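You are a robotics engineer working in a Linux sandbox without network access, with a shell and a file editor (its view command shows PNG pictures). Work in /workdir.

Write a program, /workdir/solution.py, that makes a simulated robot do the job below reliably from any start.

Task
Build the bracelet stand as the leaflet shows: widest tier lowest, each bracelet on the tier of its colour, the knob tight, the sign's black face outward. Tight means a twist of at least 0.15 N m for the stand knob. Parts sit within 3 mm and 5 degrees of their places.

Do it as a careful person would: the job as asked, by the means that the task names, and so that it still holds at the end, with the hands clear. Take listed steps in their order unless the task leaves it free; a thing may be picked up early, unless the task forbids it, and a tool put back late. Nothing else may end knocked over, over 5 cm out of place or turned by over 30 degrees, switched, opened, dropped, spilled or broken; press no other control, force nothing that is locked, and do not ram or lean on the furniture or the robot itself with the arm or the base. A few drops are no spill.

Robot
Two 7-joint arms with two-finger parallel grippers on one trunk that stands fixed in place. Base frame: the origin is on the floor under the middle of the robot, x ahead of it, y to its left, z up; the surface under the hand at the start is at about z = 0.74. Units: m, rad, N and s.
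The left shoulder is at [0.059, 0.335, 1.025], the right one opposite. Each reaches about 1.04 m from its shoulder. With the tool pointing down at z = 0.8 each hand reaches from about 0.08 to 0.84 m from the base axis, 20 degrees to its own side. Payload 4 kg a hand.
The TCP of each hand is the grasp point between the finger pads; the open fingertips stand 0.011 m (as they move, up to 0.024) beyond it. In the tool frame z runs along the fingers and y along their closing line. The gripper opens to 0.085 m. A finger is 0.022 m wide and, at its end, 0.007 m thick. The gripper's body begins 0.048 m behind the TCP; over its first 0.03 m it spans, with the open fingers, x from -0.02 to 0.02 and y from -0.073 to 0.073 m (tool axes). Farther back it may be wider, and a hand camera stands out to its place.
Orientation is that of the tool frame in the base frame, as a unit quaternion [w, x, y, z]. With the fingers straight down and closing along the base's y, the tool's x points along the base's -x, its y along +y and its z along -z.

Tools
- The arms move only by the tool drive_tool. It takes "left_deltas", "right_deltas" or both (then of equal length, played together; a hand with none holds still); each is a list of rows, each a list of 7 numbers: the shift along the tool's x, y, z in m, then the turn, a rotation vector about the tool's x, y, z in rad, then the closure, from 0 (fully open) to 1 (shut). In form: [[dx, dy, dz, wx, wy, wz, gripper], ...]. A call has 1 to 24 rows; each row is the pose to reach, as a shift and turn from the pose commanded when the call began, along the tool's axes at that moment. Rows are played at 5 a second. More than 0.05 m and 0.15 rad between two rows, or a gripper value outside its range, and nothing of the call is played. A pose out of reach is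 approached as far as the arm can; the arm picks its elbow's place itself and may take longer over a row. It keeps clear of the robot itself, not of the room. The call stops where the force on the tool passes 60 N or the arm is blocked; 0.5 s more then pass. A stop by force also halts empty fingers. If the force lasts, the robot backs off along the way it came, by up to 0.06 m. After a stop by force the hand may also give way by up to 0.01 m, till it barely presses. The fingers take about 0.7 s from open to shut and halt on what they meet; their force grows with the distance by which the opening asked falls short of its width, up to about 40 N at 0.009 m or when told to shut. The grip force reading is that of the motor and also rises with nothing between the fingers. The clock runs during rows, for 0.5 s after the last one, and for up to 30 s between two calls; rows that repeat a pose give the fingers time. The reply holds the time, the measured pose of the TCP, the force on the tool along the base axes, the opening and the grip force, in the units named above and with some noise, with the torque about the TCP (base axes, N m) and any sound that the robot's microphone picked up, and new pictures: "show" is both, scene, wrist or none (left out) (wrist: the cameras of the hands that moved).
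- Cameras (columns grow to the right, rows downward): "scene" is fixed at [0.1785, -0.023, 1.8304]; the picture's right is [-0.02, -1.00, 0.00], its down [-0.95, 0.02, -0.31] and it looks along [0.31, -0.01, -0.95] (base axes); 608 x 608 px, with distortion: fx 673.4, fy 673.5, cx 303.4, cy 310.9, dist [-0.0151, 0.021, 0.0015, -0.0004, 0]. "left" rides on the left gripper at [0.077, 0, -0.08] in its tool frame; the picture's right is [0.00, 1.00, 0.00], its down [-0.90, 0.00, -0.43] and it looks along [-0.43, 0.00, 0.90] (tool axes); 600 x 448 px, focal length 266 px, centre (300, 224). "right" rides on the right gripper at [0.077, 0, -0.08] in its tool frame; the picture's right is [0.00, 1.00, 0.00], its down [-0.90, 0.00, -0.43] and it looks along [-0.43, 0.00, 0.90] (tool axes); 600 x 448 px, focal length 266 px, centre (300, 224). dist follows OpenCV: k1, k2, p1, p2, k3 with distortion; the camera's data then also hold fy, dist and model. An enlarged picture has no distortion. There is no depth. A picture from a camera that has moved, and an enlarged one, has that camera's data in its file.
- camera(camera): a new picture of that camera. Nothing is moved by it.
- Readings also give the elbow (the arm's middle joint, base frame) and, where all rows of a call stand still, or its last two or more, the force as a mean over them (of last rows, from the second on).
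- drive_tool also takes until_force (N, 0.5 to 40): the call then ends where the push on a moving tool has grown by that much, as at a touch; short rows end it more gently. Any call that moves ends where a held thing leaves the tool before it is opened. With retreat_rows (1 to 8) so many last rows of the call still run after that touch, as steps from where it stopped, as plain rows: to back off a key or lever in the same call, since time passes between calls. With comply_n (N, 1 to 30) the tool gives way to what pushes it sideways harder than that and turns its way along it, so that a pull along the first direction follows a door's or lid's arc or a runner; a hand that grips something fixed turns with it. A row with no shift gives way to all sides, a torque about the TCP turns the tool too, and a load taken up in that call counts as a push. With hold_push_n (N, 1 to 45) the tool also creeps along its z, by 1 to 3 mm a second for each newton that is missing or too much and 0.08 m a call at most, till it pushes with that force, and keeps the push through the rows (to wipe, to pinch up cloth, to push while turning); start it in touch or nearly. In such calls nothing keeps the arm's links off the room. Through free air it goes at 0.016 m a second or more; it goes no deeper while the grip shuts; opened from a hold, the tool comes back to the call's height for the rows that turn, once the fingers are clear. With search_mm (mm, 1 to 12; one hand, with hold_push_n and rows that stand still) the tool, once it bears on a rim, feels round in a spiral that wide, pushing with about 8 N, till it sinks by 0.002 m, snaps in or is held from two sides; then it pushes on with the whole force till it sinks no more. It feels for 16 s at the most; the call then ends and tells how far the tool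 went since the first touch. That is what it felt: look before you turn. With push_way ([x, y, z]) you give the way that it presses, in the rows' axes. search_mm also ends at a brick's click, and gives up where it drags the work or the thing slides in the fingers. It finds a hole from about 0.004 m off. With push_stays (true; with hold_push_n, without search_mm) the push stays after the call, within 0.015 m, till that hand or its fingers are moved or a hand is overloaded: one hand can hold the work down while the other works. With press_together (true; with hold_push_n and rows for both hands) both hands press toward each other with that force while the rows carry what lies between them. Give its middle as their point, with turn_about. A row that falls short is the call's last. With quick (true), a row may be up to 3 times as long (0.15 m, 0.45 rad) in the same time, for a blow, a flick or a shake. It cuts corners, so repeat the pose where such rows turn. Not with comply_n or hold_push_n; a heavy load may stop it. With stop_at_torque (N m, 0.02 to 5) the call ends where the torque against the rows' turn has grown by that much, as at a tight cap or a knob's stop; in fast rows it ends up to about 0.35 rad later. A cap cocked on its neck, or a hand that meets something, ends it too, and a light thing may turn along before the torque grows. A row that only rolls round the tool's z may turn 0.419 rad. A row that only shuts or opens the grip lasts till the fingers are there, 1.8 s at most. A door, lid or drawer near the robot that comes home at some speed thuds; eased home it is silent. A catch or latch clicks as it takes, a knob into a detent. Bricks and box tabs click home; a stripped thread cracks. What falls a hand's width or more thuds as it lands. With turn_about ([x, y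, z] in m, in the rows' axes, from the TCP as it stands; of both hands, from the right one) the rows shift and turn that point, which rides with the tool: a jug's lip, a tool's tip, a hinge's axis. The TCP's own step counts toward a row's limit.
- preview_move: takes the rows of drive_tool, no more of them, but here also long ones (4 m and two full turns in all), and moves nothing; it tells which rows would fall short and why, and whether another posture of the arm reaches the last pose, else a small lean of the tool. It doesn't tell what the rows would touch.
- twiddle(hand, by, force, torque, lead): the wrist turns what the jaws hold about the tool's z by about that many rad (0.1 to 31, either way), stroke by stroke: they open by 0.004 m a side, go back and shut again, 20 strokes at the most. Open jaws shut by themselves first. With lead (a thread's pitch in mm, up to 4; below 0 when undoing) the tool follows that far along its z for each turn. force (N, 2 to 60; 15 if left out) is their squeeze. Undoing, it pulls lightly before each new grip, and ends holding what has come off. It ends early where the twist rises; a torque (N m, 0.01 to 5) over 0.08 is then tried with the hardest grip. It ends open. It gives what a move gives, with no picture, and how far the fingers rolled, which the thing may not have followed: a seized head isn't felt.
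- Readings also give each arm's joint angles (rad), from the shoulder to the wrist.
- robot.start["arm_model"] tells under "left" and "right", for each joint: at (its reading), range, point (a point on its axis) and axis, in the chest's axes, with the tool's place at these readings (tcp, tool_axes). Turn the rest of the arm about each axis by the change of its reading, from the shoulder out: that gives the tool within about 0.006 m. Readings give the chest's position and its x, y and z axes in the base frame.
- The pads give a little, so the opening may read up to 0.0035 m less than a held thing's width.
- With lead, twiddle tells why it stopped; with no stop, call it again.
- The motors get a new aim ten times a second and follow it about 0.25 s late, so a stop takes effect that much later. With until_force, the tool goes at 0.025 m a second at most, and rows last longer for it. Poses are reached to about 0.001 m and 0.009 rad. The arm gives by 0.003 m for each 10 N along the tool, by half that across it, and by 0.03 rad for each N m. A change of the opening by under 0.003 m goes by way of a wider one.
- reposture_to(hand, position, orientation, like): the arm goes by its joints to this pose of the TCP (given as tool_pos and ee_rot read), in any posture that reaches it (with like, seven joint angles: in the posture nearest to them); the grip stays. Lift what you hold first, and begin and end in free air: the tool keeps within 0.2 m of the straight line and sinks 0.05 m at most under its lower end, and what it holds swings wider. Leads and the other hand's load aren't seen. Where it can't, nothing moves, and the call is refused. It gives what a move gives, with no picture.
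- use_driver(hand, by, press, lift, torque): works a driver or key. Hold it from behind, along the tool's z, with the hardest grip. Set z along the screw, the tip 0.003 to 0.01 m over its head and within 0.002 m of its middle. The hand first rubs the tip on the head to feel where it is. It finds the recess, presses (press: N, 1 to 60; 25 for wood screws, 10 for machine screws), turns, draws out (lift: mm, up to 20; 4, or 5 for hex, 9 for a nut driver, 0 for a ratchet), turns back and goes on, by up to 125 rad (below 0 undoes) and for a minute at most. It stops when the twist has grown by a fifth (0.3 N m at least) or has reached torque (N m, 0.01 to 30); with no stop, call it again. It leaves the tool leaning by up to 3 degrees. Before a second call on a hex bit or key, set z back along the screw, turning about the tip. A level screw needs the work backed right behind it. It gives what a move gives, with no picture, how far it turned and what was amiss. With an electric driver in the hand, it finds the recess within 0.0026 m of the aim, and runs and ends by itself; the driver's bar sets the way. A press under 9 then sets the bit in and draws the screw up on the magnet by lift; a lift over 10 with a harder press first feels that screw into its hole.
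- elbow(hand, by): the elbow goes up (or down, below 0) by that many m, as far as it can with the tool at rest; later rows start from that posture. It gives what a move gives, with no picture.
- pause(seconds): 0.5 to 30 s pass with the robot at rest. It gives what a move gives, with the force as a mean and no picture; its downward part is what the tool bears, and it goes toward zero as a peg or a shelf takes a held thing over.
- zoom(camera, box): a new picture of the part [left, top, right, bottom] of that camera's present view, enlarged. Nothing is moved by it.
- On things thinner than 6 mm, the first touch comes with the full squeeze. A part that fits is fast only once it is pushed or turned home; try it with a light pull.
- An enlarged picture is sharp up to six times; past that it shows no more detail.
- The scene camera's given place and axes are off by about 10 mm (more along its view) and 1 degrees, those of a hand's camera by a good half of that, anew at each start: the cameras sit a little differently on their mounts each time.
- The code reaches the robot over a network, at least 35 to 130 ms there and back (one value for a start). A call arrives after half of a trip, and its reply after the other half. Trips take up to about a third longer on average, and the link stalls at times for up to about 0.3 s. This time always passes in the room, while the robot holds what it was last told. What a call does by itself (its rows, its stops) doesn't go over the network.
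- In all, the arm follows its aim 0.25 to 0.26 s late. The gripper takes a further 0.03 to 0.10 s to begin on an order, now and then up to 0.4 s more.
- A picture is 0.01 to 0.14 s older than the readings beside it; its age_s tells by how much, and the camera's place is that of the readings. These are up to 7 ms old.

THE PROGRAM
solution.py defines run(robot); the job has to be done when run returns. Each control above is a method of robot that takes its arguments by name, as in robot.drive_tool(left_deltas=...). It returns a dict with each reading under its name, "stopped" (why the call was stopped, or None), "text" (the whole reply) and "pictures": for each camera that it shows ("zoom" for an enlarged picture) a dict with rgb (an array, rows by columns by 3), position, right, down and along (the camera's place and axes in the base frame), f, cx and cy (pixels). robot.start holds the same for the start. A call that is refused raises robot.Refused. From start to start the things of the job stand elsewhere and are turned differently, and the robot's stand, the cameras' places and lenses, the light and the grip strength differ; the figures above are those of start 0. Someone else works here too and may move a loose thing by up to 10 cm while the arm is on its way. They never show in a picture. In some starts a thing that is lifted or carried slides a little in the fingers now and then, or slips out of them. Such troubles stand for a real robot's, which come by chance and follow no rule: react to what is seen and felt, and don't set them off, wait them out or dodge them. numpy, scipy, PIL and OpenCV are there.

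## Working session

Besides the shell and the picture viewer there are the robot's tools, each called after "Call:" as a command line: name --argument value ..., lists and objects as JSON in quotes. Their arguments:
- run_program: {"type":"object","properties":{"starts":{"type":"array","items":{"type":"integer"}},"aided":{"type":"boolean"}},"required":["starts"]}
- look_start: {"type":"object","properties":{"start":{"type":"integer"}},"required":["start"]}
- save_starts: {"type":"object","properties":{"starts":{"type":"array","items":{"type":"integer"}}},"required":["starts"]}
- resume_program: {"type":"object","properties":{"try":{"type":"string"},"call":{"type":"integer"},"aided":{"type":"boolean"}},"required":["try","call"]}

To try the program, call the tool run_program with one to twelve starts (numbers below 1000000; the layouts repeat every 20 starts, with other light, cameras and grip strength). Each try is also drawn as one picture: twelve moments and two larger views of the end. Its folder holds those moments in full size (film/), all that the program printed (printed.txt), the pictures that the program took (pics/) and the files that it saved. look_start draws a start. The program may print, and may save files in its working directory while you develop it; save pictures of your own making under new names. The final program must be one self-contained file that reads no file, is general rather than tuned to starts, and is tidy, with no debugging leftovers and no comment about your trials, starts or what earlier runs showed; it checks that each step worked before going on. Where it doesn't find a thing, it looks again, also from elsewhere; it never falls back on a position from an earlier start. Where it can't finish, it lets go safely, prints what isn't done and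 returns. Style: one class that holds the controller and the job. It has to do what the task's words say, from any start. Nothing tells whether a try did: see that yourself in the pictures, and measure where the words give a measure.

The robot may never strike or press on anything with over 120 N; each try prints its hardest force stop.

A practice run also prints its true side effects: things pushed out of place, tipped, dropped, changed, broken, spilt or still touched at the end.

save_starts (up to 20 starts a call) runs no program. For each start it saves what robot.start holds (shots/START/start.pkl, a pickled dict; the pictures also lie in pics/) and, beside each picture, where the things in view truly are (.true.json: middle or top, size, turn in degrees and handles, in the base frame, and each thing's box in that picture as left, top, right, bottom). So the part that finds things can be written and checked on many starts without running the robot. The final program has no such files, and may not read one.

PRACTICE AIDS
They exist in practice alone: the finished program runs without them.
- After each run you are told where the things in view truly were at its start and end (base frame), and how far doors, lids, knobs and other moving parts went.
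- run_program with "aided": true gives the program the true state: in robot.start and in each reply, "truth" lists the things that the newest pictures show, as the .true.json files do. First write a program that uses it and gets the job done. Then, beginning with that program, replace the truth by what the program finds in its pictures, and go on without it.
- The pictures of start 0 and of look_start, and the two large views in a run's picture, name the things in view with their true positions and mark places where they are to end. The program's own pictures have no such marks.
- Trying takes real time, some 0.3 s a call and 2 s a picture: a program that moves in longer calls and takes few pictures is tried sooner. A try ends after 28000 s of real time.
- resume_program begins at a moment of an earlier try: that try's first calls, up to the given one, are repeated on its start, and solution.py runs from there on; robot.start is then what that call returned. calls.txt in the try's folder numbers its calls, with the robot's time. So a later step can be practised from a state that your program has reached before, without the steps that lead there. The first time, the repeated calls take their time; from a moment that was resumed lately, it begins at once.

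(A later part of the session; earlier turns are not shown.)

```bash
cd /workdir && cat src/40_vision.py
```

```text
# ---------------------------------------------------------------- pictures

def picture_frame(picture):
    """The camera's pose as the picture gives it."""
    axes = np.array([picture["right"], picture["down"], picture["along"]]).T
    return pose(picture["position"], Rotation.from_matrix(axes).as_matrix())


def make_view(picture, camera, covers=()):
    """covers: (solids, pose) of the things known to stand in this view."""
    return Record(rgb=np.asarray(picture["rgb"], np.float32) + 1, camera=camera, covers=list(covers), channels={},
                  focal=np.array([picture["f"], picture.get("fy", picture["f"])]),
                  centre=np.array([picture["cx"], picture["cy"]]) - 0.5, dist=picture.get("dist"))


def changed(record, **fields):
    return Record(**{**vars(record), **fields})


def project(view, points):
    """Pixel columns and rows; points behind the camera land far outside the picture."""
    local = (points - view.camera[:3, 3]) @ view.camera[:3, :3]
    flat = np.clip(local[..., :2] / np.maximum(local[..., 2:], 1e-4), -3, 3)
    if view.dist is not None:
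        k1, k2, p1, p2, k3 = view.dist
        x, y = flat[..., 0], flat[..., 1]
        r2 = np.minimum(x * x + y * y, 1)
        gain = 1 + r2 * (k1 + r2 * (k2 + r2 * k3))
        flat = np.stack([x * gain + 2 * p1 * x * y + p2 * (r2 + 2 * x * x),
                         y * gain + 2 * p2 * x * y + p1 * (r2 + 2 * y * y)], -1)
    return flat * view.focal + view.centre


def sample(image, pixels):
    return cv2.remap(image, np.float32(pixels), None, cv2.INTER_LINEAR, borderMode=cv2.BORDER_REPLICATE)


def in_picture(view, pixels, border=2):
    return ((pixels > border) & (pixels < np.array(view.rgb.shape[1::-1]) - 1 - border)).all(-1)


def pixels_per_metre(view, point):
    return view.focal[0] / max((point - view.camera[:3, 3]) @ view.camera[:3, 2], 0.03)


def table_colour(view, table_z):
    """The median of the greyish pixels on the work area, or of the whole picture if that is out of sight."""
    spots = np.mgrid[0.25:0.75:0.005, -0.42:0.4:0.005, table_z:table_z + 1].reshape(3, -1).T
    pixels = project(view, spots)
    column, row = pixels[in_picture(view, pixels)].astype(int).T
    colours = view.rgb[row, column]
    colours = colours[(colours.min(1) > 0.72 * colours.max(1)) & (colours.max(1) > 0.5 * np.median(view.rgb))]
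    return np.median(colours if len(colours) > 200 else view.rgb.reshape(-1, 3), 0)


def covered_pixels(view, covers):
    """Marks the pixels that show these things."""
    mask = np.zeros(view.rgb.shape[:2], np.uint8)
    for solids, frame in covers:
        for solid in solids:
            hollow = solid.radii and solid.radii[0] > 0
            size = max(solid.high - solid.low)
            pixels = project(view, place(frame, skin(solid, size / 14))).astype(np.int32)
            if hollow:
                for pixel in pixels.tolist():
                    cv2.circle(mask, pixel, int(size / 20 * pixels_per_metre(view, frame[:3, 3])), 1, -1)
            else:
                cv2.fillConvexPoly(mask, cv2.convexHull(pixels), 1)
    return mask


def texture(logs, scale):
    """Fine contrast in the direction that has least, so that lone edges don't count; scale is in pixels a millimetre."""
    fine = cv2.GaussianBlur(logs, (0, 0), max(0.3 * scale, 0.6))
    across, down = (cv2.Sobel(fine, -1, *order) * max(scale, 2) / 8 for order in ((1, 0), (0, 1)))
    a, b, c = (cv2.GaussianBlur(product, (0, 0), max(0.8 * scale, 1.1))
               for product in (across * across, across * down, down * down))
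    return np.sqrt(np.maximum((a + c) / 2 - np.hypot((a - c) / 2, b), 0))


# ---------------------------------------------------------------- finding a part

CELL = 2 * MM


def top_view(view, centre, reach, table_z, cell=CELL):
    """The picture laid on the level plane through centre: what its cells look like, and which are in sight."""
    steps = np.arange(-round(reach / cell), round(reach / cell) + 1) * cell
    points = centre + np.stack([*np.meshgrid(steps, steps, indexing="ij"), np.zeros((len(steps),) * 2)], -1)
    pixels = project(view, points)
    scale = pixels_per_metre(view, centre)
    rgb = view.rgb / np.float32(table_colour(view, table_z))
    rough = texture(np.log(rgb.mean(-1) + 0.08), scale * MM)
    colours, rough = (sample(cv2.GaussianBlur(image, (0, 0), 0.35 * cell * scale), pixels) for image in (rgb, rough))
    top = Record(view=view, cell=cell, points=points, pixels=pixels, seen=np.float32(in_picture(view, pixels)))
    hide(top, view.covers)
    top.maps = material_maps(colours, rough, top.seen > 0)
    return top


def hide(top, covers):
    top.seen *= sample(covered_pixels(top.view, covers), top.pixels) == 0


def clutter_of(top):
    """Points on whatever stands out from the table and isn't hidden."""
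    return top.points[cv2.erode(top.maps["clutter"] * top.seen, np.ones((3, 3))) > 0.5] + UP * 0.006


def material_maps(rgb, rough, seen):
    """For each material, how much each cell looks like it (0 to 1)."""
    hue, saturation, value = cv2.split(cv2.cvtColor(rgb, cv2.COLOR_RGB2HSV))
    grey = ramp(saturation, 0.2, 0.12)
    plain = np.where(seen & (saturation < 0.14) & (value > 0.45), value, 1.0)
    lit = value / (cv2.medianBlur(np.uint8(np.clip(plain, 0, 2) * 127), 111) / np.float32(127))
    lines = (np.ones((1, 21)), np.ones((21, 1)), np.eye(15), np.eye(15)[::-1])
    around = np.min([cv2.morphologyEx(value, cv2.MORPH_CLOSE, np.uint8(line)) for line in lines], 0)

    def tint(middle, width, least):
        off = 180 - np.abs(np.abs(hue - middle) - 180)
        return ramp(off, width + 6, width) * ramp(saturation, least - 0.08, least + 0.04)

    dark = ramp(lit, 0.9, 0.76) * ramp(lit, 0.12, 0.2) * ramp(saturation, 0.62, 0.52)
    maps = {"purple": tint(258, 22, 0.25), "teal": tint(189, 14, 0.3), "yellow": tint(50, 9, 0.46),
            "pink": tint(326, 20, 0.22), "white": grey * ramp(lit, 1.04, 1.14), "brass": tint(43, 12, 0.48),
            "wood": tint(38, 16, 0.15) * ramp(saturation, 0.56, 0.46) * ramp(lit, 0.55, 0.7),
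            "walnut": dark * np.maximum(tint(15, 20, 0.1), 0.6 * ramp(saturation, 0.3, 0.2)),
            "black": ramp(lit, 0.6, 0.45), "paper": grey * ramp(value, 1.08, 1.2),
            "clutter": np.maximum(ramp(saturation, 0.4, 0.5), ramp(value, 0.4, 0.3)),
            "slot": ramp(value / cv2.blur(value, (11, 11)), 0.9, 0.72),
            "hole": 3 * ramp(value / around, 0.85, 0.55),
            "table": grey * ramp(lit, 0.4, 0.6) * ramp(lit, 1.3, 1.1)}
    maps.update({f"{colour} cord": maps[colour] for colour in TIER_COLOURS})
    maps["white cord"] = grey * ramp(rough, 0.02, 0.06) * ramp(lit, 0.45, 0.6)
    return {name: np.float32(values) for name, values in maps.items()}


def cells_of(top, points):
    """The rows and columns at which points show in a top view."""
    eye, corner = top.view.camera[:3, 3], top.points[0, 0]
    slope = (points[..., :2] - eye[:2]) / np.maximum(eye[2] - points[..., 2:], 0.01)
    return (eye[:2] + slope * (eye[2] - corner[2]) - corner[:2]) / top.cell


def stencil(top, dots, frame):
    """The cells that each material of a part covers in a top view, and a band of cells round them."""
    points = place(frame, dots.points)
    flat = cells_of(top, points) - (frame[:2, 3] - top.points[0, 0, :2]) / top.cell
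    half = int(np.abs(flat).max()) + 6
    order = np.argsort(points[:, 2])
    row, column = (np.round(flat[order]).astype(int) + half).T
    image = np.full((2 * half + 1,) * 2, -1)
    image[row, column] = dots.labels[order]
    regions = {name: image == i for i, name in enumerate(dots.materials) if name and (image == i).sum() > 25}
    body = np.uint8(image >= 0)
    return regions, cv2.dilate(body, np.ones((9, 9))) > cv2.dilate(body, np.ones((3, 3)))


def match_shape(top, part, frames, reach, nearness=0.0):
    """The best match of a part slid by up to reach from any of these poses: (score from 0 to 1, pose)."""
    distance = np.linalg.norm(top.points[..., :2] - frames[0][:2, 3], axis=-1)
    rows, columns = np.nonzero(distance <= reach)
    best = (0.0, frames[0])
    if not len(rows):
        return best
    first, last = np.array([rows.min(), columns.min()]), np.array([rows.max(), columns.max()]) + 1
    window = np.s_[first[0]:last[0], first[1]:last[1]]

    def total(image, kernel):
        end = last + len(kernel) - 1
        padded = np.pad(image * top.seen, len(kernel) // 2)[first[0]:end[0], first[1]:end[1]]
        return cv2.matchTemplate(padded, np.float32(kernel), cv2.TM_CCORR)

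    for frame in frames:
        regions, around = stencil(top, part.dots, frame)
        main, *others = sorted(regions, key=lambda name: -regions[name].sum())
        body = regions[main] / regions[main].sum()
        in_sight = np.maximum(total(np.float32(1), body), 0.2 if part.kind == "leaflet" else 0.6)
        score = total(top.maps[main], body - around / around.sum()) / in_sight
        for name in others:
            score *= 0.3 + 0.7 * ramp(total(top.maps[name], regions[name] / regions[name].sum()), 0, 0.6)
        score *= (distance[window] <= reach) / (1 + nearness * distance[window])
        cell = np.unravel_index(np.argmax(score), score.shape)
        if score[cell] > best[0]:
            best = (float(score[cell]), pose(np.r_[top.points[window][cell][:2], frame[2, 3]], frame[:3, :3]))
    return best


def turned(frame, degrees):
    return [frame @ upright((0, 0, 0), angle * DEG) for angle in degrees]


def find(top, part, expected, reach, nearness=0.0):
    """Where a part stands within reach of the expected pose: (score, pose). A round one keeps its turn."""
    coarse = fine = (0,)
    if part.kind in ("base", "holder") and part.pose is None:
        coarse, fine = range(0, 360, 30), range(-186, 180, 6)
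    elif part.kind in ("base", "leaflet"):
        coarse, fine = range(-24, 25, 12), range(-9, 10, 3)
    rough = match_shape(top, part, turned(expected, coarse), reach, nearness)[1]
    return match_shape(top, part, turned(rough, fine), 0.06 if len(fine) > 1 else 0.025)


# ---------------------------------------------------------------- measuring a part

def channels(view, point):
    """The channels in which edges are sought, for things as far away as point."""
    scale = round(pixels_per_metre(view, point) * MM * 2) / 2
    if scale not in view.channels:
        logs = np.log(view.rgb + 12)
        rough = ramp(texture(logs.mean(-1), scale), 0.02, 0.08)
        view.channels[scale] = np.dstack([cv2.GaussianBlur(logs, (0, 0), 0.7), np.float32(rough)])
    return view.channels[scale]


def visible(view, solids, points, frame, outline=False, grown=-0.45 * MM):
    """Which points of a part can be seen; outline points also need the part not to lie behind them."""
    ray = place(inverse(frame), view.camera[:3, 3]) - points
    length = np.linalg.norm(ray, axis=1, keepdims=True)

    def along(steps):
        return points[:, None] + (ray / length)[:, None] * steps[..., None]

    steps = np.geomspace(0.7 * MM, 0.09, 45)[None]
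    clear = ~inside(solids, along(steps), grown).any(1) & ~(outline & inside(solids, along(-steps), grown).any(1))
    far = place(frame, along(length * np.linspace(0.015, 0.9, 80)))
    for cover, cover_frame in view.covers:
        clear &= ~inside(cover, place(inverse(cover_frame), far), 1.5 * MM).any(1)
    return clear & in_picture(view, project(view, place(frame, points)), 4)


def match_edges(view, part, frame, reach):
    """Pairs the edge points that show with the strongest fitting edge within reach of each."""
    edges, scale = part.edges, pixels_per_metre(view, frame[:3, 3])
    shown = visible(view, part.solids, edges.points, frame, edges.outline)
    span = max(round(reach * scale), 2)
    offsets = np.arange(-span - 0.5, span + 0.6, 0.5)
    pixels = project(view, place(frame, edges.points))
    tangent = project(view, place(frame, edges.points + edges.tangents * 0.1 * MM)) - pixels
    facing = np.sign(dot(place(inverse(frame), view.camera[:3, 3]) - edges.points, edges.face))
    normal = unit(tangent[:, ::-1] * [-1, 1]) * facing[:, None]
    spots = pixels[:, None] + normal[:, None] * offsets[None, :, None]
    image, stride = channels(view, frame[:3, 3]), max(scale * MM, 1) if part.kind == "bracelet" else 1
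    step = sample(image, spots + stride * normal[:, None]) - sample(image, spots - stride * normal[:, None])
    contrast = np.where(edges.contrast.any(1)[:, None], np.einsum("nkc,nc->nk", step, edges.contrast),
                        np.linalg.norm(step[..., :3], axis=-1))
    inner = contrast[:, 1:-1]
    peaks = inner * (inner >= contrast[:, :-2]) * (inner >= contrast[:, 2:])
    best = np.argmax(np.minimum(peaks, 0.4) * (1 - 0.5 * np.abs(offsets[1:-1]) / span), 1)
    rows = np.arange(len(best))
    before, peak, after = (contrast[rows, best + k] for k in range(3))
    offset = offsets[best + 1] + 0.25 * np.clip((before - after) / np.minimum(before - 2 * peak + after, -1e-6), -2, 2)
    used = shown & (peaks[rows, best] > (0.2 if part.kind == "bracelet" else 0.04))
    return Record(points=edges.points[used], pixels=(pixels + normal * offset[:, None])[used], normal=normal[used],
                  weight=(edges.weight * ramp(peak, 0.02, 0.12))[used], possible=edges.weight[shown].sum(), scale=scale)


def freedom(x, y, z, lean=0.0, yaw=0.0):
    """How far a part may be from where it is thought to be, from mm and degrees."""
    return np.array([x * MM, y * MM, z * MM, lean * DEG, lean * DEG, yaw * DEG])


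def fit(views, part, start, free, reach, pivot=None):
    """The pose at which a part's edges best meet those in these views: (pose, share of edges met).

    free: how far it may be from start, along and about the axes of pivot (or its own).
    reach: how far the first search for edges goes.
    """
    tolerance = (1.8 if part.kind == "bracelet" else 0.35) * MM
    pivot = start if pivot is None else pivot
    local, free, step = inverse(pivot) @ start, np.maximum(free, 1e-6), np.zeros(6)

    def errors(trial):
        frame = nudged(pivot, trial) @ local
        return np.concatenate([dot(project(view, place(frame, match.points)) - match.pixels, match.normal) / match.scale
                               for view, match in zip(views, matches)])

    for span in np.geomspace(reach, 2 * tolerance, 4):
        matches = [match_edges(view, part, nudged(pivot, step) @ local, span) for view in views]
        weights, spread = np.concatenate([match.weight for match in matches]), max(span / 2, tolerance)
        if len(weights) < 15:
            return start, 0.0
        for _ in range(6):
            off = errors(step)
            slope = np.array([errors(step + d) - off for d in np.eye(6) * 1e-6]).T * 1e6
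            weight = weights / (1 + (off / spread) ** 2) ** 2 / (4 * spread) ** 2
            step -= np.linalg.solve((slope.T * weight) @ slope + np.diag(free ** -2.0),
                                    slope.T @ (weight * off) + step / free ** 2)
    met = np.abs(errors(step)) < tolerance + 0.5 / matches[0].scale
    possible = max(sum(match.possible for match in matches), 0.15 * part.edges.weight.sum())
    return nudged(pivot, step) @ local, weights[met].sum() / possible


def label_turn(view, tier, frame):
    """How far a tier is turned from frame, by the four labels on its rim; None if none shows."""
    radius, angles = tier.solids[0].radii[1] + 0.5 * MM, np.arange(0, 360, 0.25) * DEG
    outward = np.c_[np.cos(angles), np.sin(angles), 0 * angles]
    rim = outward * radius + UP * np.linspace(2, 7, 11)[:, None, None] * MM
    strip = sample(np.log(view.rgb.mean(-1)), project(view, place(frame, rim)))
    ray = place(inverse(frame), view.camera[:3, 3]) - rim[0]
    facing = ramp((ray * outward).sum(1) / np.linalg.norm(ray, axis=1), 0.1, 0.35)
    facing *= visible(view, [], rim[0], frame)
    letter = int(5 * MM / radius / angles[1]) | 1
    ink = uniform_filter1d(grey_closing(strip, (1, letter), mode="wrap") - strip, 2, axis=0).max(0)
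    ink = grey_closing(ink, letter, mode="wrap")
    strongest = (ink * facing).max()
    evidence = (facing * (ramp(ink / max(strongest, 1e-6), 0.2, 0.5) - 0.5)).reshape(4, -1).sum(0)
    scores = uniform_filter1d(evidence, int(LABEL_WIDTH / radius / angles[1]) | 1, mode="wrap")
    if strongest < 0.15 or scores.max() < 0.12:
        return None
    return wrapped(angles[np.argmax(scores)], np.pi / 2)


def knot_turn(view, bracelet, frame, most=np.pi):
    """How far a bracelet is turned from frame, by its knot; None if that doesn't show."""
    loop, knot = bracelet.solids
    angles = np.arange(0, 360, 2) * DEG
    radii, heights = np.mgrid[loop.high[0] + 3 * MM:knot.high[0]:2 * MM, 5 * MM:15 * MM:4 * MM].reshape(2, -1, 1)
    points = np.stack([radii * np.cos(angles), radii * np.sin(angles), heights + 0 * angles], -1)
    shown = visible(view, [loop], points.reshape(-1, 3), frame, True, 1.5 * MM).reshape(-1, len(angles))
    rough = sample(channels(view, frame[:3, 3]), project(view, place(frame, points)))[..., 3]
    scores = gaussian_filter1d((rough * shown).sum(0) / np.maximum(shown.sum(0), 2), 3, mode="wrap")
    scores *= np.abs(wrapped(angles)) <= most
    return wrapped(angles[np.argmax(scores)]) if scores.max() > 0.3 else None


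def adjust_camera(sightings, spots, loose, spread):
    """The correction of a camera's pose, and the spots, that best explain where its pictures show them.

    sightings: (view, index of a spot, its pixel). loose: how far the spots may be off along the table
    and how far the table's height. spread: how far the camera may be off (m, rad). Also gives each error in pixels.
    """
    def unpack(values):
        return values[:6], spots + np.c_[values[7:].reshape(-1, 2), np.full(len(spots), values[6])]

    def errors(values):
        step, moved = unpack(values)
        return np.array([project(changed(view, camera=nudged(view.camera, step)), moved[index]) - pixel
                         for view, index, pixel in sightings])

    sizes = np.r_[np.repeat(spread, 3), loose[1], np.full(2 * len(spots), loose[0])]
    values = least_squares(lambda trial: np.r_[errors(trial).ravel() / 0.25, trial / sizes], 0 * sizes,
                           x_scale=sizes, loss="soft_l1").x
    return (*unpack(values), np.linalg.norm(errors(values), axis=1))
```

```bash
cd /workdir && cat /tmp/lf.py; cat tools/parkedtest.py; ls -d runs/*_start211; cat tools/dev.py
```

```text
exec(open('/workdir/tools/dev.py').read())
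ims=[]
for d,f in [(glob.glob('/workdir/runs/019_start211')[0],'008')]+[(f'/workdir/shots/{s}','000') for s in (301,314,316,331,342,349,307)]:
    p=json.load(open(d+f'/pics/{f}_scene.json')); p['rgb']=cv2.imread(d+f'/pics/{f}_scene.png')[...,::-1]
    v=make_view(p,picture_frame(p)); top=top_view(v,np.r_[TABLE_MIDDLE,0.752],0.66,0.74); L=make_leaflet()
    sc,fr=find(top,L,pose((0.72,0,0.74)),0.3,0.5); tc=table_colour(v,0.74)
    im=p['rgb'].copy()
    cv2.polylines(im,[np.int32(project(v,place(fr,np.array([[0,-210,0],[0,210,0],[132,210,265],[132,-210,265]])*MM)))],True,(255,0,0),2)
    ims.append(label(cv2.resize(im,None,fx=0.6,fy=0.6),'%s %.2f %s'%(d[-3:],sc,r1(tc,0))))
sheet('/tmp/s.png',ims,4)
exec(open('/workdir/tools/dev.py').read())
import sys
class R:
    class Refused(Exception): pass
    def __init__(s,S,p): s.start=S; s.p=p
    def pause(s,**k): return {}
    def camera(s,camera): return {'pictures':{'scene':s.p}}
S=pickle.load(open('/workdir/shots/0/start.pkl','rb')); seen={}
for d in sorted(glob.glob('/workdir/runs/*_start*')):
    if os.path.exists(d+'/pics/008_scene.png') and os.path.exists(d+'/log.pkl'): seen[d.split('start')[-1]]=d
for s,d in list(seen.items())[int(sys.argv[1])::2]:
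    p=json.load(open(d+'/pics/008_scene.json')); p['rgb']=cv2.imread(d+'/pics/008_scene.png')[...,::-1]
    L=pickle.load(open(d+'/log.pkl','rb'))['log']; e=[e for e in L if e['control']=='camera']
    if not e or not e[0]['reply'].get('truth'): continue
    t=e[0]['reply']['truth']; T={x['name']:x for x in (t if isinstance(t,list) else t['things'])}
    b=StandBuilder(R({**S,'pictures':{**S['pictures'],'scene':p}},p))
    if not b.overhead: continue
    b.scan([b.look("scene")]); out=[]; offs={}
    for q in b.things:
        t=T.get(TN(q))
        if q.pose is None: out.append(q.name+(' none' if t else ' none(hidden)'))
        elif t is None: out.append(q.name+' ghost')
        else: offs[q.name]=(q.pose-truepose(q,t))[:2,3]*1e3
    m=np.median(list(offs.values()),0)
    out+=['%s off %.0f'%(n,np.linalg.norm(o-m)) for n,o in offs.items() if np.linalg.norm(o-m)>(30 if n=='leaflet' else 13)]
    print(s,out or '',end='; ',flush=True)
runs/020_start211
import pickle,json,time,glob
exec(''.join(open(f).read() for f in sorted(glob.glob('/workdir/src/[1-7]*.py'))))
TN=lambda p:{'base':'stand base','knob':'stand knob','sign':'size sign','sign holder':'size sign','leaflet':'bracelet stand leaflet'}.get(p.name,p.name.replace(' bracelet',' sample bracelet'))
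def truepose(p,t):
    y=np.radians(t['yaw']); c=np.array([*t['centre'][:2],t['foot_top_z'][0]])
    if p.kind in('base','sign','holder','leaflet'): y+=np.pi/2
    T=upright(c,y)
    if p.kind=='base': T=T@pose((0.019,0,0))
    if p.kind=='bracelet': T=T@pose((-0.0022,0,0.002))
    if p.kind=='leaflet': T=T@pose((-0.0965,0,0))
    if p.kind=='holder': T=T@pose((0,0,-0.004))
    return T
def overlay(view,items,scale=1,white=200):
    im=np.clip(view.rgb*(white if view.rgb.max()<10 else 1),0,255).astype(np.uint8)
    im=cv2.resize(im,None,fx=scale,fy=scale,interpolation=cv2.INTER_CUBIC)
    for part,frame,col in items:
        v=visible(view,part.solids,part.edges.points,frame,part.edges.outline)
        for p in project(view,place(frame,part.edges.points[v])):
            cv2.circle(im,tuple(int(x) for x in np.round((p+0.5)*scale-0.5)),0 if scale<2 else 1,col,-1)
    return im
def save(name,im): cv2.imwrite(name,im[...,::-1])
def sheet(name,ims,cols):
    h=max(i.shape[0] for i in ims); w=max(i.shape[1] for i in ims); rows=-(-len(ims)//cols)
    S=np.zeros((rows*h,cols*w,3),np.uint8)
    for k,i in enumerate(ims): S[k//cols*h:k//cols*h+i.shape[0],k%cols*w:k%cols*w+i.shape[1]]=i
    save(name,S)
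def label(im,s): cv2.putText(im,s,(3,14),0,0.5,(255,0,0),1); return im
PARTS={p.name:p for p in [make_base(),make_disc(),make_knob(),make_sign(),make_holder()]+[make_tier(i) for i in range(5)]+[make_bracelet(i) for i in range(5)]}
import os
def load(run):
    d=sorted(glob.glob(f'/workdir/runs/{run}*'),key=len)[0]; D=pickle.load(open(d+'/log.pkl','rb'))
    files=sorted((f for f in glob.glob(d+'/pics/*.png') if not os.path.basename(f).startswith('000')),key=lambda f:int(os.path.basename(f).split('_')[0]))
    ns=[e['n'] for e in D['log'] if e['control'] in('camera','zoom')]
    D['files']=dict(zip(ns[::-1],files[::-1]))
    for f in D['fits']: f['file']=D['files'].get(f['n'])
    return D
def view_of(f): return Record(rgb=cv2.imread(f['file'])[...,::-1].astype(np.float32)+1,channels={},**f['view'])
def r1(v,k=1): return '['+' '.join('%.*f'%(k,x) for x in np.ravel(v))+']'
def crop(view,items,point,rad,size=400):
    c=project(view,point); r=rad*pixels_per_metre(view,point); k=size/(2*r)
    M=np.array([[k,0,size/2-k*c[0]],[0,k,size/2-k*c[1]]]); im=cv2.warpAffine(np.clip(view.rgb,0,255).astype(np.uint8),M,(size,size),flags=cv2.INTER_CUBIC)
    for part,frame,col in items:
        v=visible(view,part.solids,part.edges.points,frame,part.edges.outline)
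        for p in project(view,place(frame,part.edges.points[v]))*k+M[:,2]: cv2.circle(im,tuple(int(round(x)) for x in p),1,col,-1)
    return im
def scatter(x,y,c=None,name='',size=380):
    im=np.full((size,size,3),255,np.uint8); x,y=np.array(x,float),np.array(y,float)
    X=30+(x-x.min())/(np.ptp(x)+1e-9)*(size-40); Y=size-25-(y-y.min())/(np.ptp(y)+1e-9)*(size-50)
    C=cv2.applyColorMap(np.uint8((c-c.min())/(np.ptp(c)+1e-9)*255)[:,None],cv2.COLORMAP_JET)[:,0,::-1] if c is not None else np.zeros((len(x),3))
    for a,b,k in zip(X,Y,C): cv2.circle(im,(int(a),int(b)),2,tuple(int(v) for v in k),-1)
    cv2.putText(im,'%s x %.2f..%.2f y %.2f..%.2f'%(name,x.min(),x.max(),y.min(),y.max()),(3,14),0,0.4,(0,0,0),1); return im
```

```bash
cd /workdir && cat src/50_plan.py; cat src/45_fallen.py
```

```text
# ---------------------------------------------------------------- reach and clearance

SIDE = {"left": 1, "right": -1}
UPPER_ARM, FOREARM, WRIST_TO_TCP = 0.4208, 0.3144, 0.3095
ELBOW_SWIVEL = 20 * DEG
REST_JOINTS = [-1.4, 0.3, -1.1, 1.6, 0.3, 1.4, 1.9]
TRUNK_CLOUD = np.mgrid[-0.1:0.15:0.003, -0.45:0.45:0.003, 0.9:1].reshape(3, -1).T
MAP_CELL, MAP_CORNER, MAP_SHAPE = 3 * MM, np.array([-0.2, -1.0]), (480, 660)
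ROW_SHIFT, ROW_TURN, ROWS_A_CALL = 0.044, 0.12, 18
TIPPED = 8 * DEG                          # the lean from which a part no longer counts as upright
HOPELESS = 70                             # the cost from which a pose isn't tried


def shoulder_of(hand):
    return np.array([0.06, 0.335 * SIDE[hand], 1.025])


def rest_pose(hand):
    return pose((0.33, 0.55 * SIDE[hand], 1.1), attitude(SIDE[hand] * np.pi / 2))


def posture(hand, tools):
    """The elbow-up postures for these tool poses; strain is 0 at ease and 1 at a joint's limit."""
    shoulder, along = shoulder_of(hand), tools[..., :3, 2]
    wrist = tools[..., :3, 3] - WRIST_TO_TCP * along
    stretch = np.linalg.norm(wrist - shoulder, axis=-1)
    ray = unit(wrist - shoulder)
    leftward = unit(np.cross(UP, ray))
    swivel = (ELBOW_SWIVEL * SIDE[hand] - 0.9 * dot(along, leftward))[..., None]
    out = np.cos(swivel) * np.cross(ray, leftward) + np.sin(swivel) * leftward
    foot = (UPPER_ARM ** 2 - FOREARM ** 2 + stretch ** 2) / (2 * stretch)
    elbow = shoulder + ray * foot[..., None] + out * np.sqrt(np.maximum(UPPER_ARM ** 2 - foot ** 2, 0))[..., None]
    forearm = unit(wrist - elbow)
    elbow_axis, bent = np.cross(out, ray), np.cross(forearm, along)
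    hinge = unit(bent * np.sign(dot(bent, elbow_axis))[..., None] + 0.3 * elbow_axis)
    twist = np.arccos(np.clip(dot(hinge, elbow_axis), -1, 1))
    bend = np.arccos(np.clip(dot(forearm, along), -1, 1))
    roll = np.arctan2(dot(hinge, tools[..., :3, 0]), -dot(hinge, tools[..., :3, 1]))
    limits = ((stretch, 0.66, 0.722), (stretch, 0.36, 0.27), (twist, 0.8, 1.2), (bend, 1.7, 1.98),
              (np.abs(roll), 2.2, 2.9))
    strain = np.max([(value - easy) / (limit - easy) for value, easy, limit in limits], 0).clip(0)
    return Record(effort=2 * strain ** 2 + 20 * (strain > 1), roll=roll, elbow=elbow, wrist=wrist)


def map_cells(points):
    cells = np.clip(((points[..., :2] - MAP_CORNER) / MAP_CELL).astype(int), 0, np.array(MAP_SHAPE) - 1)
    return cells[..., 0], cells[..., 1]


def height_map(points):
    heights = np.zeros(MAP_SHAPE, np.float32)
    points = points[np.argsort(points[:, 2])]
    heights[map_cells(points)] = points[:, 2]
    return heights


def widened(heights, margin):
    size = 2 * round(margin / MAP_CELL) + 1
    return cv2.dilate(heights, cv2.getStructuringElement(cv2.MORPH_ELLIPSE, (size, size))) + min(margin, 0.02)


def rise_needed(heights, hand, body, tool):
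    """How far the tool has to rise for the hand's body and the forearm to be over the heights."""
    arm = posture(hand, tool)
    points = np.vstack([place(tool, body), np.linspace(arm.wrist, arm.elbow, 30) - 0.07 * UP])
    return (heights[map_cells(points)] - points[:, 2]).max()


def crowding(heights, level=0.0):
    """A function that gives the cost of a tool pose: the nearer to things that rise over this level, the more."""
    maps = [(widened(heights * (heights > level), margin * MM), cost)
            for margin, cost in ((21, 0), (12, 0.5), (6, 2), (3, 5), (0, 10))]

    def cost_of(hand, body, tool):
        for wide, cost in maps:
            rise = rise_needed(wide, hand, body, tool)
            if rise <= 0:
                return cost
        return 25 + rise / MM

    return cost_of


def cheapest(costs, more_cost):
    """The index with the least cost, where the slow more_cost(*index) is added only as far as needed."""
    least, best = HOPELESS, None
    for flat in np.argsort(costs, axis=None):
        index = np.unravel_index(flat, costs.shape)
        if costs[index] >= least:
            break
        cost = costs[index] + more_cost(*index)
        if cost < least:
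            least, best = cost, index
    if best is None:
        raise RuntimeError("no hand can get at it")
    return best


def swing(hand, start, goal, angle, ease, leaning):
    """Poses from start to goal round the shoulder, yawing by angle.

    An ease under 1 changes the reach early. leaning is the share of the way in which the tool
    gives up its first tilt, and that in which it takes on its last.
    """
    centre = shoulder_of(hand) * [1, 1, 0]
    (x0, y0, z0), (x1, y1, z1) = start[:3, 3] - centre, goal[:3, 3] - centre
    first, last = (turn_vector(attitude(tool_yaw(tool)).T @ tool[:3, :3]) for tool in (start, goal))
    count = int(max(apart(start, goal) / 0.035, np.hypot(angle, np.linalg.norm(last - first)) / 0.11)) + 2
    path = []
    for share in np.linspace(0, 1, count):
        eased = share ** ease if ease >= 1 else 1 - (1 - share) ** (1 / ease)
        radius = np.interp(eased, (0, 1), (np.hypot(x0, y0), np.hypot(x1, y1)))
        bearing = np.interp(share, (0, 1), (np.arctan2(y0, x0), np.arctan2(y1, x1)))
        position = centre + [radius * np.cos(bearing), radius * np.sin(bearing), z0 + (z1 - z0) * share]
        tilt = first * ramp(share, leaning, 0) + last * ramp(share, 1 - leaning, 1)
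        path.append(pose(position, attitude(tool_yaw(start) + angle * share) @ turn(tilt)))
    path = np.array(path)
    arm = posture(hand, path[1:-1]).wrist - shoulder_of(hand)
    stretch = np.linalg.norm(arm, axis=1, keepdims=True)
    path[1:-1, :2, 3] += unit(arm[:, :2]) * (np.clip(stretch, 0.31, 0.7) - stretch)
    return path


def route(hand, start, goal, body, heights):
    """The easiest way from start to goal that keeps the body over the heights."""
    short = wrapped(tool_yaw(goal) - tool_yaw(start))
    options = []
    for angle in (short, short - np.copysign(2 * np.pi, short)):
        for ease, leaning in ((1, 1), (0.4, 1), (2.5, 1), (1, 0.3), (0.4, 0.3), (2.5, 0.3)):
            path = swing(hand, start, goal, angle, ease, leaning)
            needed = path[:, 2, 3] + [max(rise_needed(heights, hand, body, tool), 0) for tool in path]
            rows = np.arange(len(path))
            path[:, 2, 3] = (needed - 0.035 * np.maximum(np.abs(rows - rows[:, None]) - 1, 0)).max(1)
            cost = posture(hand, path).effort.max() + 0.02 * len(path) + 3 * (path[:, 2, 3].max() - 1) + 0.1 * (ease != 1)
            options.append((cost, list(path)))
            if posture(hand, path).effort.max() < 1:
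                break
    path = min(options, key=lambda option: option[0])[1]
    # A pose is repeated where the way bends, since the arm follows late and would cut the corner.
    if apart(start, path[0]) > 0.005:
        path.insert(0, path[0])
    return path + [path[-1]] * int(apart(goal, path[-1]) > 0.005) + [goal]


def in_rows(poses):
    """The poses after the first, with as many between them as the limits of a row ask for."""
    rows = []
    for first, second in zip(poses, poses[1:]):
        step = difference(first, second)
        count = int(max(np.linalg.norm(step[:3]) / ROW_SHIFT, np.linalg.norm(step[3:]) / ROW_TURN)) + 1
        rows += [nudged(first, step * (i + 1) / count) for i in range(count)]
    return rows


def grasp_at(point, rotation, width):
    """The tool pose whose pads hold this point near their tips."""
    return pose(point - rotation[:, 2] * (fingertip(width) - 7 * MM), rotation)


def width_of(part, grasp):
    """How wide a part is between the fingers; the sign may be held along any of its axes."""
    return SIGN_SIZE[np.argmax(np.abs(grasp[:3, 1]))] * MM if part.kind == "sign" else part.width


def room_for(width):
    return min(width + (10 if width < 12 * MM else 20) * MM, FULL_OPENING)


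def lowest(points, frames):
    """The height of the lowest of these points, in each of these frames."""
    return (frames[..., 2, :3] @ points.T).min(-1) + frames[..., 2, 3]


def grasps_of(part):
    """The tool poses that hold a part, in its own frame, and what each costs."""
    options = []
    if part.kind == "sign":
        for side in (-1, 1):
            for lean in (45, 50, 55, 60, 65):
                grasp = grasp_at(np.array([0, 20 * side, 36]) * MM, attitude(side * np.pi / 2, -lean * DEG), part.width)
                options.append((grasp, 0.01 * lean))
    else:
        for yaw in np.arange(0, 360, 10) * DEG:
            off_knot = abs(np.sin(yaw)) if part.kind == "bracelet" else 0
            for tilt in np.array((0, -12, 12, -24, 24)) * DEG:
                height = part.floor + 7 * MM * np.cos(tilt) + 9 * MM * abs(np.sin(tilt))
                if off_knot < 0.8:
                    options.append((grasp_at(UP * height, attitude(yaw, tilt), part.width),
                                    (20 if part.kind == "knob" else 6) * tilt ** 2 + 0.5 * off_knot))
    return tuple(np.array(column) for column in zip(*options))


def ground_of(part, frame):
    """How low the fingertips may go on a part in this pose."""
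    return frame[2, 3] + part.floor if lean_of(frame) < TIPPED else lowest(part.cloud, frame) + MM


def turning_grasps(part):
    """The tool poses, in a part's frame, that close about level on it as it lies."""
    grasps = [] if part.kind in SMALL_PARTS else list(grasps_of(part)[0])
    closings = {"sign": [*np.eye(3), *-np.eye(3)], "knob": [turn(UP * yaw * DEG)[0] for yaw in range(0, 360, 15)]}
    for closing in closings.get(part.kind, []):
        across = part.pose[:3, :3] @ closing
        down = unit(across * across[2] - UP + 1e-6)
        for tilt in np.arange(-60, 61, 5 if part.kind == "sign" else 10) * DEG:
            rotation = turn(across * tilt) @ np.c_[np.cross(across, down), across, down]
            width = width_of(part, inverse(part.pose) @ pose(rotation=rotation))
            tool = grasp_at(place(part.pose, UP * part.waist), rotation, width)
            lift = max(ground_of(part, part.pose) - lowest(finger_cloud(width), tool), 0)
            grasps.append(inverse(part.pose) @ shifted(tool, UP * lift))
    slopes = np.abs((part.pose @ grasps)[:, 2, 1])
    return np.array(grasps)[slopes < slopes.min() + 0.15]


def resting_poses(part, spot, yaws):
    """The poses at a spot in which a part can be left: upright or, if it is small, also on its sides or its top."""
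    ways = ((0, 0), (90, 0), (90, 90), (90, 180), (90, 270), (180, 0)) if part.kind in SMALL_PARTS else ((0, 0),)
    rests = [pose(spot, turn(UP * yaw) @ turn((0, lean * DEG, 0)) @ turn(UP * spin * DEG)) for lean, spin in ways for yaw in yaws]
    return np.array([shifted(rest, UP * max(spot[2] - lowest(part.cloud, rest), 0)) for rest in rests])


def righting_cost(rest, crowd):
    """What it will cost to set a part upright that is left in this pose."""
    top = rest[:3, 2]
    if abs(top[2]) > 0.5:
        return 0 if top[2] > 0 else 16
    bearing, body = np.arctan2(top[1], top[0]), hand_cloud(FULL_OPENING)
    tools = [pose(rest[:3, 3] + UP * 0.02, attitude(bearing + yaw * DEG, tilt * DEG)) for yaw, tilt in ((0, -50), (180, 40))]
    return 8 + min(posture(hand, tool).effort + crowd(hand, body, tool) for hand in HANDS for tool in tools)


def awkwardness(tools, table_z):
    """What it costs that the tool leans in these poses, and that the palm comes near the table."""
    return 3 * (1 + tools[..., 2, 2]) + 2 * np.maximum(table_z + 0.02 - lowest(PALM_CLOUD, tools), 0) / MM


def aimed(spot, yaw, tilt, distance, right=0.0, down=0.0):
    """The tool pose whose camera sees a spot from this distance, off its axis by these slopes."""
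    rotation = attitude(yaw, tilt)
    ray = unit(CAMERA_AXIS + [0, right, 0] + down * np.cross(CAMERA_AXIS, [0, 1, 0]))
    return pose(spot - rotation @ (CAMERA_PLACE + distance * ray), rotation)


def viewpoints(part):
    """Tool poses from which a part can be measured, and what each costs."""
    tilts = (15, 3, -10) if part.lost else {"tier": (17, 5), "sign": (20, 0, -20, -40)}.get(part.kind, (-17, -5))
    spot, near = place(part.pose, part.cloud.mean(0)), 0.23 if part.lost else 0.21 if part.kind == "tier" else 0.19
    options = []
    for yaw in np.arange(0, 360, 15) * DEG:
        for rank, tilt in enumerate(tilts):
            for distance, cost in ((near, 0), (0.3, 1.5)):
                tool = aimed(spot, yaw, tilt * DEG, distance)
                facing = unit(place(inverse(part.pose) @ tool, CAMERA_PLACE))[0]
                options.append((tool, cost + (2 * ramp(facing, -0.3, 0.1) if part.kind == "sign" else rank)))
    return tuple(np.array(column) for column in zip(*options))


def vantage(part, tools, rise=0.07):
    """From where a hand that holds a part for these placing poses sees the stand past it."""
    result = np.array(tools)
    across, along = result[..., :3, 0], result[..., :3, 2]
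    if part.kind == "sign":
        result[..., :3, 3] += UP * (part.entry + 0.04) - rise * unit(along * (1, 1, 0))
    else:
        back = (part.entry + rise + CAMERA_PLACE[0] * across[..., 2:]) / along[..., 2:]
        result[..., :3, 3] += back * along - CAMERA_PLACE[0] * across
    return result


# ---------------------------------------------------------------- a lost part, which may lie anyhow

def weigh(top, part, things):
    """Notes how much better each material of a part explains each cell than the table and the known things do."""
    def region(points):
        image = np.zeros_like(top.seen)
        image[tuple(np.round(cells_of(top, points)).astype(int).clip(0, len(image) - 1).T)] = 1
        return cv2.dilate(image, np.ones((int(2 * MM / top.cell) * 2 + 1,) * 2))

    usual, in_front = np.zeros((2, *top.seen.shape))
    for thing in things:
        for solid in thing.solids:
            points = place(thing.pose, skin(solid, 2 * MM))
            usual = np.maximum(usual, region(points) * top.maps.get(solid.material, 0))
            in_front = np.maximum(in_front, region(points[points[:, 2] > top.points[0, 0, 2]]))
    top.gains = {}
    for name in filter(None, part.dots.materials):
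        look, table = top.maps[name], top.maps["table"] * {"white": 0, "black": 0.4}.get(name, 1)
        gain = look - np.maximum(usual, table * (1 - look))
        top.gains[name] = np.float32(np.maximum(gain, 0.8 * in_front - 1) * top.seen)
    return top


def whereabouts(top, part, heights, earlier=None):
    """Where on these heights most of a part's colours show, rather near its last place: (score, spot).

    What looks as it did in an earlier view of the same camera counts less.
    """
    evidence = np.max(list(top.gains.values()), 0).clip(0, 1)
    if earlier:
        now, before = (sample(cv2.GaussianBlur(np.log(view.rgb + 12), (0, 0), 1), project(view, top.points))
                       for view in (top.view, earlier))
        evidence *= 0.15 + 0.85 * ramp(np.abs(now - before).max(-1), 0.04, 0.12)
    spots = np.dstack([top.points[..., :2], heights[map_cells(top.points)]])
    evidence = cv2.GaussianBlur(evidence, (0, 0), 0.6 * part.radius / top.cell)
    scores = sample(evidence, cells_of(top, spots + UP * 0.012)[..., ::-1])
    distance = np.linalg.norm(spots[..., :2] - part.pose[:2, 3], axis=-1)
    best = np.unravel_index(np.argmax((scores + 0.1) / (1 + (distance / 0.25) ** 2)), scores.shape)
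    return scores[best], spots[best]


def centred(part, spot):
    """A part's pose, moved so that its middle is as high over a spot as when it stands on it."""
    return shifted(part.pose, spot + part.middle - place(part.pose, part.middle))


def orientations(part, step):
    """Rotations about this step apart for the looks that a part can have; only the small parts tumble right over."""
    spins = np.arange(0, np.pi, step) if part.kind == "sign" else (0,)
    return [turn(UP * bearing) @ turn((0, lean, 0)) @ turn(UP * spin) for spin in spins
            for lean in np.linspace(0, np.pi if part.kind in SMALL_PARTS else np.pi / 2, int(np.pi / step) + 1)
            for bearing in np.linspace(0, 2 * np.pi, int(2 * np.pi * np.sin(lean) / step) + 1, endpoint=False)]


def match_in_space(tops, part, rotations, centre, reach, table_z):
    """For each rotation, where within reach of centre a part best explains these top views: (score, pose), best first."""
    steps = np.linspace(-reach, reach, 21)
    spots = centre + np.stack(np.meshgrid(steps, steps, steps), -1).reshape(21, -1, 3)
    results = []
    for rotation in rotations:
        frame, score = pose(centre - rotation @ part.middle, rotation), 0
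        for top in tops:
            total = sum(cv2.filter2D(top.gains[name], -1, np.float32(region), borderType=cv2.BORDER_CONSTANT)
                        for name, region in stencil(top, part.dots, frame)[0].items())
            origin = (frame[:2, 3] - top.points[0, 0, :2]) / top.cell
            score += sample(total, (origin + cells_of(top, spots) - cells_of(top, centre))[..., ::-1])
        over = lowest(part.cloud, frame) + spots[..., 2] - centre[2] - table_z
        score *= ramp(over, -6 * MM, -MM) / (1 + np.abs(over))
        best = np.unravel_index(np.argmax(score), score.shape)
        results.append((score[best], shifted(frame, spots[best] - centre)))
    return sorted(results, key=lambda result: -result[0])


def likely_poses(tops, part, table_z):
    """The best upright pose of a part near its supposed place, and the best four that differ clearly: (score, pose)."""
    axes, kept = np.s_[:3, :3] if part.kind == "sign" else np.s_[:3, 2], []
    rough = match_in_space(tops, part, orientations(part, 22 * DEG), place(part.pose, part.middle), 0.04, table_z)
    frame = next(frame for _, frame in rough if lean_of(frame) < DEG)
    yield match_in_space(tops, part, [frame[:3, :3]], place(frame, part.middle), 5 * MM, table_z)[0]
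    for _, frame in rough:
        if len(kept) < 4 and all(np.abs(frame[axes] - other[axes]).max() > 0.6 for other in kept):
            kept.append(frame)
    turns = [vector for vector in np.mgrid[-1:2, -1:2, -1:2].reshape(3, -1).T if part.kind == "sign" or not vector[2]]
    for frame in kept:
        for step, reach in ((12, 12), (8, 8), (4, 5), (2, 5)):
            rotations = [frame[:3, :3] @ turn(vector * step * DEG) for vector in turns]
            score, frame = match_in_space(tops, part, rotations, place(frame, part.middle), reach * MM, table_z)[0]
        yield score, frame


def lettering(view, sign, frame):
    """How strongly the heading shows under the sign's top edge."""
    y, z = np.mgrid[-25:25:0.4, 38:47:0.4]
    points = np.dstack([np.full_like(y, -2.6), y, z]) * MM
    strip = sample(np.log(view.rgb.mean(-1) + 12), project(view, place(frame, points)))
    shown = visible(view, sign.solids, points.reshape(-1, 3), frame)
    return (cv2.morphologyEx(strip, cv2.MORPH_TOPHAT, np.ones((9, 9))).ravel() * shown).mean()


def pose_of_lost(tops, zooms, part, table_z):
    """The pose that best explains these top views and enlarged views of a part."""
    free, results = freedom(6, 6, 6, 10, 10 * (part.kind == "sign")), []
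    for score, frame in likely_poses(tops, part, table_z):
        found, share = fit(zooms, part, frame, free, 0.2 * part.radius, frame @ pose(part.middle))
        results.append((score * (0.5 + share), found))
    score, found = highest(results)
    if score <= 0:
        raise RuntimeError("it can't be made out")
    if part.kind == "bracelet":
        return found @ upright((0, 0, 0), next(filter(None, (knot_turn(view, part, found) for view in zooms)), 0))
    if part.kind == "sign":
        # If the lettering doesn't show, the sign is taken to have turned as little as it can.
        return max(found, found @ pose(2 * part.middle, turn((np.pi, 0, 0))), key=lambda frame: (
            max(lettering(view, part, frame) for view in zooms) + 0.01 * frame[:3, 2] @ part.pose[:3, 2]))
    return found
```

```bash
cd /workdir && sed -i 's#runs/019_start211#runs/020_start211#' /tmp/lf.py && python3 /tmp/lf.py && cat src/30_parts.py
```

```text
# ---------------------------------------------------------------- the parts
# A part's frame has its origin under its axis, z up and x toward the back of the stand.

TIER_COLOURS = ("purple", "teal", "yellow", "pink", "white")      # widest first
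BASE_TOP, TIER_PITCH, FELT, DISC_HEIGHT = 24.0, 33.0, 9.2, 18.0   # mm
STUD_TOP, SLOT_X, SLOT_DEPTH, PEG = 62.0, -83.0, 12.0, (-8, 8)    # mm
SIGN_SIZE = (5.0, 70.0, 52.0)                                     # mm
LABEL_WIDTH = 22 * MM
SMALL_PARTS = ("knob", "sign")
# Colours as multiples of the table's.
SHADES = {"purple": (0.56, 0.42, 0.9), "teal": (0.3, 0.74, 0.82), "yellow": (1.2, 1.08, 0.4),
          "pink": (1.25, 0.68, 1.0), "white": (1.2, 1.24, 1.3), "wood": (1.2, 1.08, 0.84),
          "brass": (0.95, 0.76, 0.28), "table": (1.0, 1.0, 1.0)}


def make_part(name, kind, solids, edges, seat=(0, 0, 0), repeats=1, dots=None, least_share=0.4, **sizes):
    """seat: its place on the base. repeats: how many turns about its axis fit that place. dots: what it looks like,
    if not like its solids. least_share: of its edges, that a picture must show. sizes: its width between the fingers, the lowest
    height of their tips (floor), and how far over its seat it first meets the stand (entry).
    """
    points = cloud(solids, 3 * MM)
    return Record(name=name, kind=kind, solids=solids, edges=joined(edges), seat=pose(np.array(seat) * MM),
                  repeats=repeats, least_share=least_share, dots=dots or coloured_dots(solids), cloud=points,
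                  radius=np.abs(points[:, :2]).max(), middle=UP * (points[:, 2].min() + points[:, 2].max()) / 2,
                  pose=None, mounted=False, lost=False, setbacks=0, **{key: value * MM for key, value in sizes.items()})


def make_base():
    xs, ys, slot = (-100, 62), (-62, 62), ((SLOT_X - 3, SLOT_X + 3), (-35.6, 35.6))
    solids = [box(xs, ys, (0, BASE_TOP), "walnut"), box(PEG, PEG, (BASE_TOP, 33.5), "walnut"),
              box(*slot, (BASE_TOP - 1, BASE_TOP + 0.1), "slot")]
    edges = (rectangle(xs, ys, BASE_TOP - 0.2, BRIGHTER, outline=True) + rectangle(xs, ys, BASE_TOP - 0.2, weight=0.3)
             + rectangle(*slot, BASE_TOP, BRIGHTER) + rectangle(PEG, PEG, 33.4, weight=0.5))
    return make_part("base", "base", solids, edges)


def make_tier(level):
    colour, felt, hub = TIER_COLOURS[level], 51.8 - 2.95 * level, 24.3 - 1.6 * level
    to_wood = colour_step(SHADES[colour], SHADES["wood"])
    solids = [ring(0, felt + 1.5, 0, FELT - 0.2, "wood"), ring(0, felt, 4, FELT, colour),
              ring(0, hub, 4, TIER_PITCH, "wood")]
    edges = [circle(felt, FELT, to_wood), circle(hub, FELT, -to_wood), circle(hub - 0.5, 32.6, weight=0.5)]
    if colour == TIER_COLOURS[-1]:
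        solids.append(ring(0, 4, 30, STUD_TOP))
        edges.append(circle(3, STUD_TOP, weight=0.5))
    else:
        solids.append(ring(0, 10, 30, 42.4, "wood"))
    return make_part(f"{colour} tier", "tier", solids, edges, (0, 0, BASE_TOP + level * TIER_PITCH), 4,
                     width=2 * hub, floor=FELT + 3, entry=9.5)


def make_bracelet(level):
    colour, middle = TIER_COLOURS[level], 36.2 - 1.6 * level
    inner, outer, cord = middle - 4.6, middle + 4.5, f"{colour} cord"
    solids = [ring(inner, outer, 3, 16.5, cord), box((middle, outer + 8), (-6, 6), (4, 15), cord)]
    edges = [circle(radius, height, contrast, outline=True) for height in (4, 15.5)
             for radius, contrast in ((outer, SMOOTHER), (inner, -SMOOTHER))]
    over_hub = (STUD_TOP if colour == TIER_COLOURS[-1] else 42.4) - FELT
    return make_part(f"{colour} bracelet", "bracelet", solids, edges, (0, 0, BASE_TOP + level * TIER_PITCH + FELT),
                     dots=coloured_dots(solids[:1]), width=2 * outer, floor=3, entry=over_hub)


def make_disc():
    solids = [ring(0, 40, 0, 6, "walnut"), ring(0, 17, 0, DISC_HEIGHT, "walnut")]
    edges = [circle(40, 6, BRIGHTER, outline=True), circle(40, 0, BRIGHTER, outline=True, weight=0.5),
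             circle(17, DISC_HEIGHT, weight=0.5), circle(4.5, DISC_HEIGHT, BRIGHTER, weight=2)]
    return make_part("top disc", "disc", solids, edges, (0, 0, BASE_TOP + 5 * TIER_PITCH), 24,
                     least_share=0.3, width=34, floor=8, entry=STUD_TOP - TIER_PITCH)


def make_knob():
    to_table = colour_step(SHADES["brass"], SHADES["table"])
    solids = [ring(0, 9, 0, 7, "brass"), ring(0, 13.75, 6, 17.8, "brass"), ring(0, 9, 17, 21, "brass")]
    edges = [circle(radius, height, to_table, outline=True) for radius, height in ((9, 0), (13.75, 6), (13.75, 17.8), (9, 21))]
    edges.append(circle(4.4, 0, BRIGHTER, weight=2))
    dots = coloured_dots([ring(4.4, 9, 0, 7, "brass"), ring(0, 4.4, 0, 1, "hole"), *solids[1:]], 0.5 * MM)
    return make_part("knob", "knob", solids, edges, (0, 0, BASE_TOP + 5 * TIER_PITCH + DISC_HEIGHT), 24, dots,
                     width=27.5, floor=5, waist=14, entry=STUD_TOP - TIER_PITCH - DISC_HEIGHT)


def sign_solids(foot):
    return [box((-2.3, 2.5), (-35, 35), (foot, foot + 52), "wood"),
            box((-2.6, -2.0), (-34.5, 34.5), (foot, foot + 51.5), "black")]


def make_sign():
    face = np.array([(-2.5, 34.6, 0), (-2.5, -34.6, 0), (-2.5, -34.6, 51.6), (-2.5, 34.6, 51.6)])
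    edges = (polygon(face, BRIGHTER) + rectangle((-2.3, 2.3), (-34.8, 34.8), 51.7)
             + polygon(face * (-1, -1, 1), colour_step(SHADES["wood"], SHADES["table"]), outline=True))
    dots = coloured_dots([box((-2.5, 0), (-35, 35), (0, 52), "black"), box((0, 2.5), (-35, 35), (0, 52), "wood")])
    return make_part("sign", "sign", sign_solids(0), edges, (SLOT_X, 0, BASE_TOP - SLOT_DEPTH), 1, dots,
                     least_share=0.3, width=5, floor=22, waist=26, entry=SLOT_DEPTH)


SIGN_IN_HOLDER = pose((0, 0, 4 * MM))


def make_holder():
    solids = [box((-16, 16), (-48, 48), (0, 14), "wood")]
    return make_part("sign holder", "holder", solids, rectangle((-15.8, 15.8), (-47.8, 47.8), 13.7),
                     dots=coloured_dots(solids + sign_solids(4)))


def make_leaflet():
    """The sheet leans back from the middle of its lower edge."""
    solids = [box((z / 2 - 4, z / 2 + 8), (-216, 216), (z, z + 12)) for z in range(0, 265, 12)]
    y, z = np.mgrid[-210:210:1.2, 0:265:0.9].reshape(2, -1)
    dots = Record(points=np.c_[z / 2, y, z] * MM, labels=np.zeros(len(y), int), materials=["paper"])
    return make_part("leaflet", "leaflet", solids, rectangle((0, 1), (-210, 210), 0), dots=dots)


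# ---------------------------------------------------------------- the hand (tool frame)

FULL_OPENING = 0.0855
CAMERA_PLACE, CAMERA_AXIS = np.array([0.077, 0, -0.08]), np.array([-0.431, 0, 0.902])


def fingertip(opening):
    """How far the fingertips stand beyond the TCP; their links swing forward as they shut."""
    return np.sqrt(0.0572 ** 2 - (opening / 2 - 0.005) ** 2) - 0.0322


def finger_solids(opening):
    half, tip = opening / 2 / MM, fingertip(opening) / MM
    solids = [box((-20, 20), (-63 - 0.3 * half, 63 + 0.3 * half), (-98, -47))]
    for side in (-1, 1):
        solids += [box((-11, 11), (side * half, side * (half + 7.5)), (tip - 38, tip)),
                   box((-11, 11), (side * half, side * (half + 13)), (tip - 38, tip - 7)),
                   box((-18, 18), (side * (half - 8), side * (half + 33)), (tip - 60, tip - 36)),
                   box((-14, 14), (side * half, side * min(half + 50, 76)), (tip - 72, tip - 52))]
    return solids


# The palm, wrist, camera with its stalk, vision module and connector.
PALM_CLOUD = cloud([ring(0, 38, -260, -97), ring(0, 60, -360, -260), box((64, 99), (-14, 14), (-111, -78)),
                    box((35, 70), (-6, 6), (-122, -98)), box((0, 79), (-46, 46), (-166, -134)),
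                    box((-56, -30), (-18, 18), (-118, -79))], 9 * MM)


@lru_cache
def finger_cloud(opening):
    return cloud(finger_solids(opening), 8 * MM)


def hand_cloud(opening):
    return np.vstack([PALM_CLOUD, finger_cloud(opening)])
```

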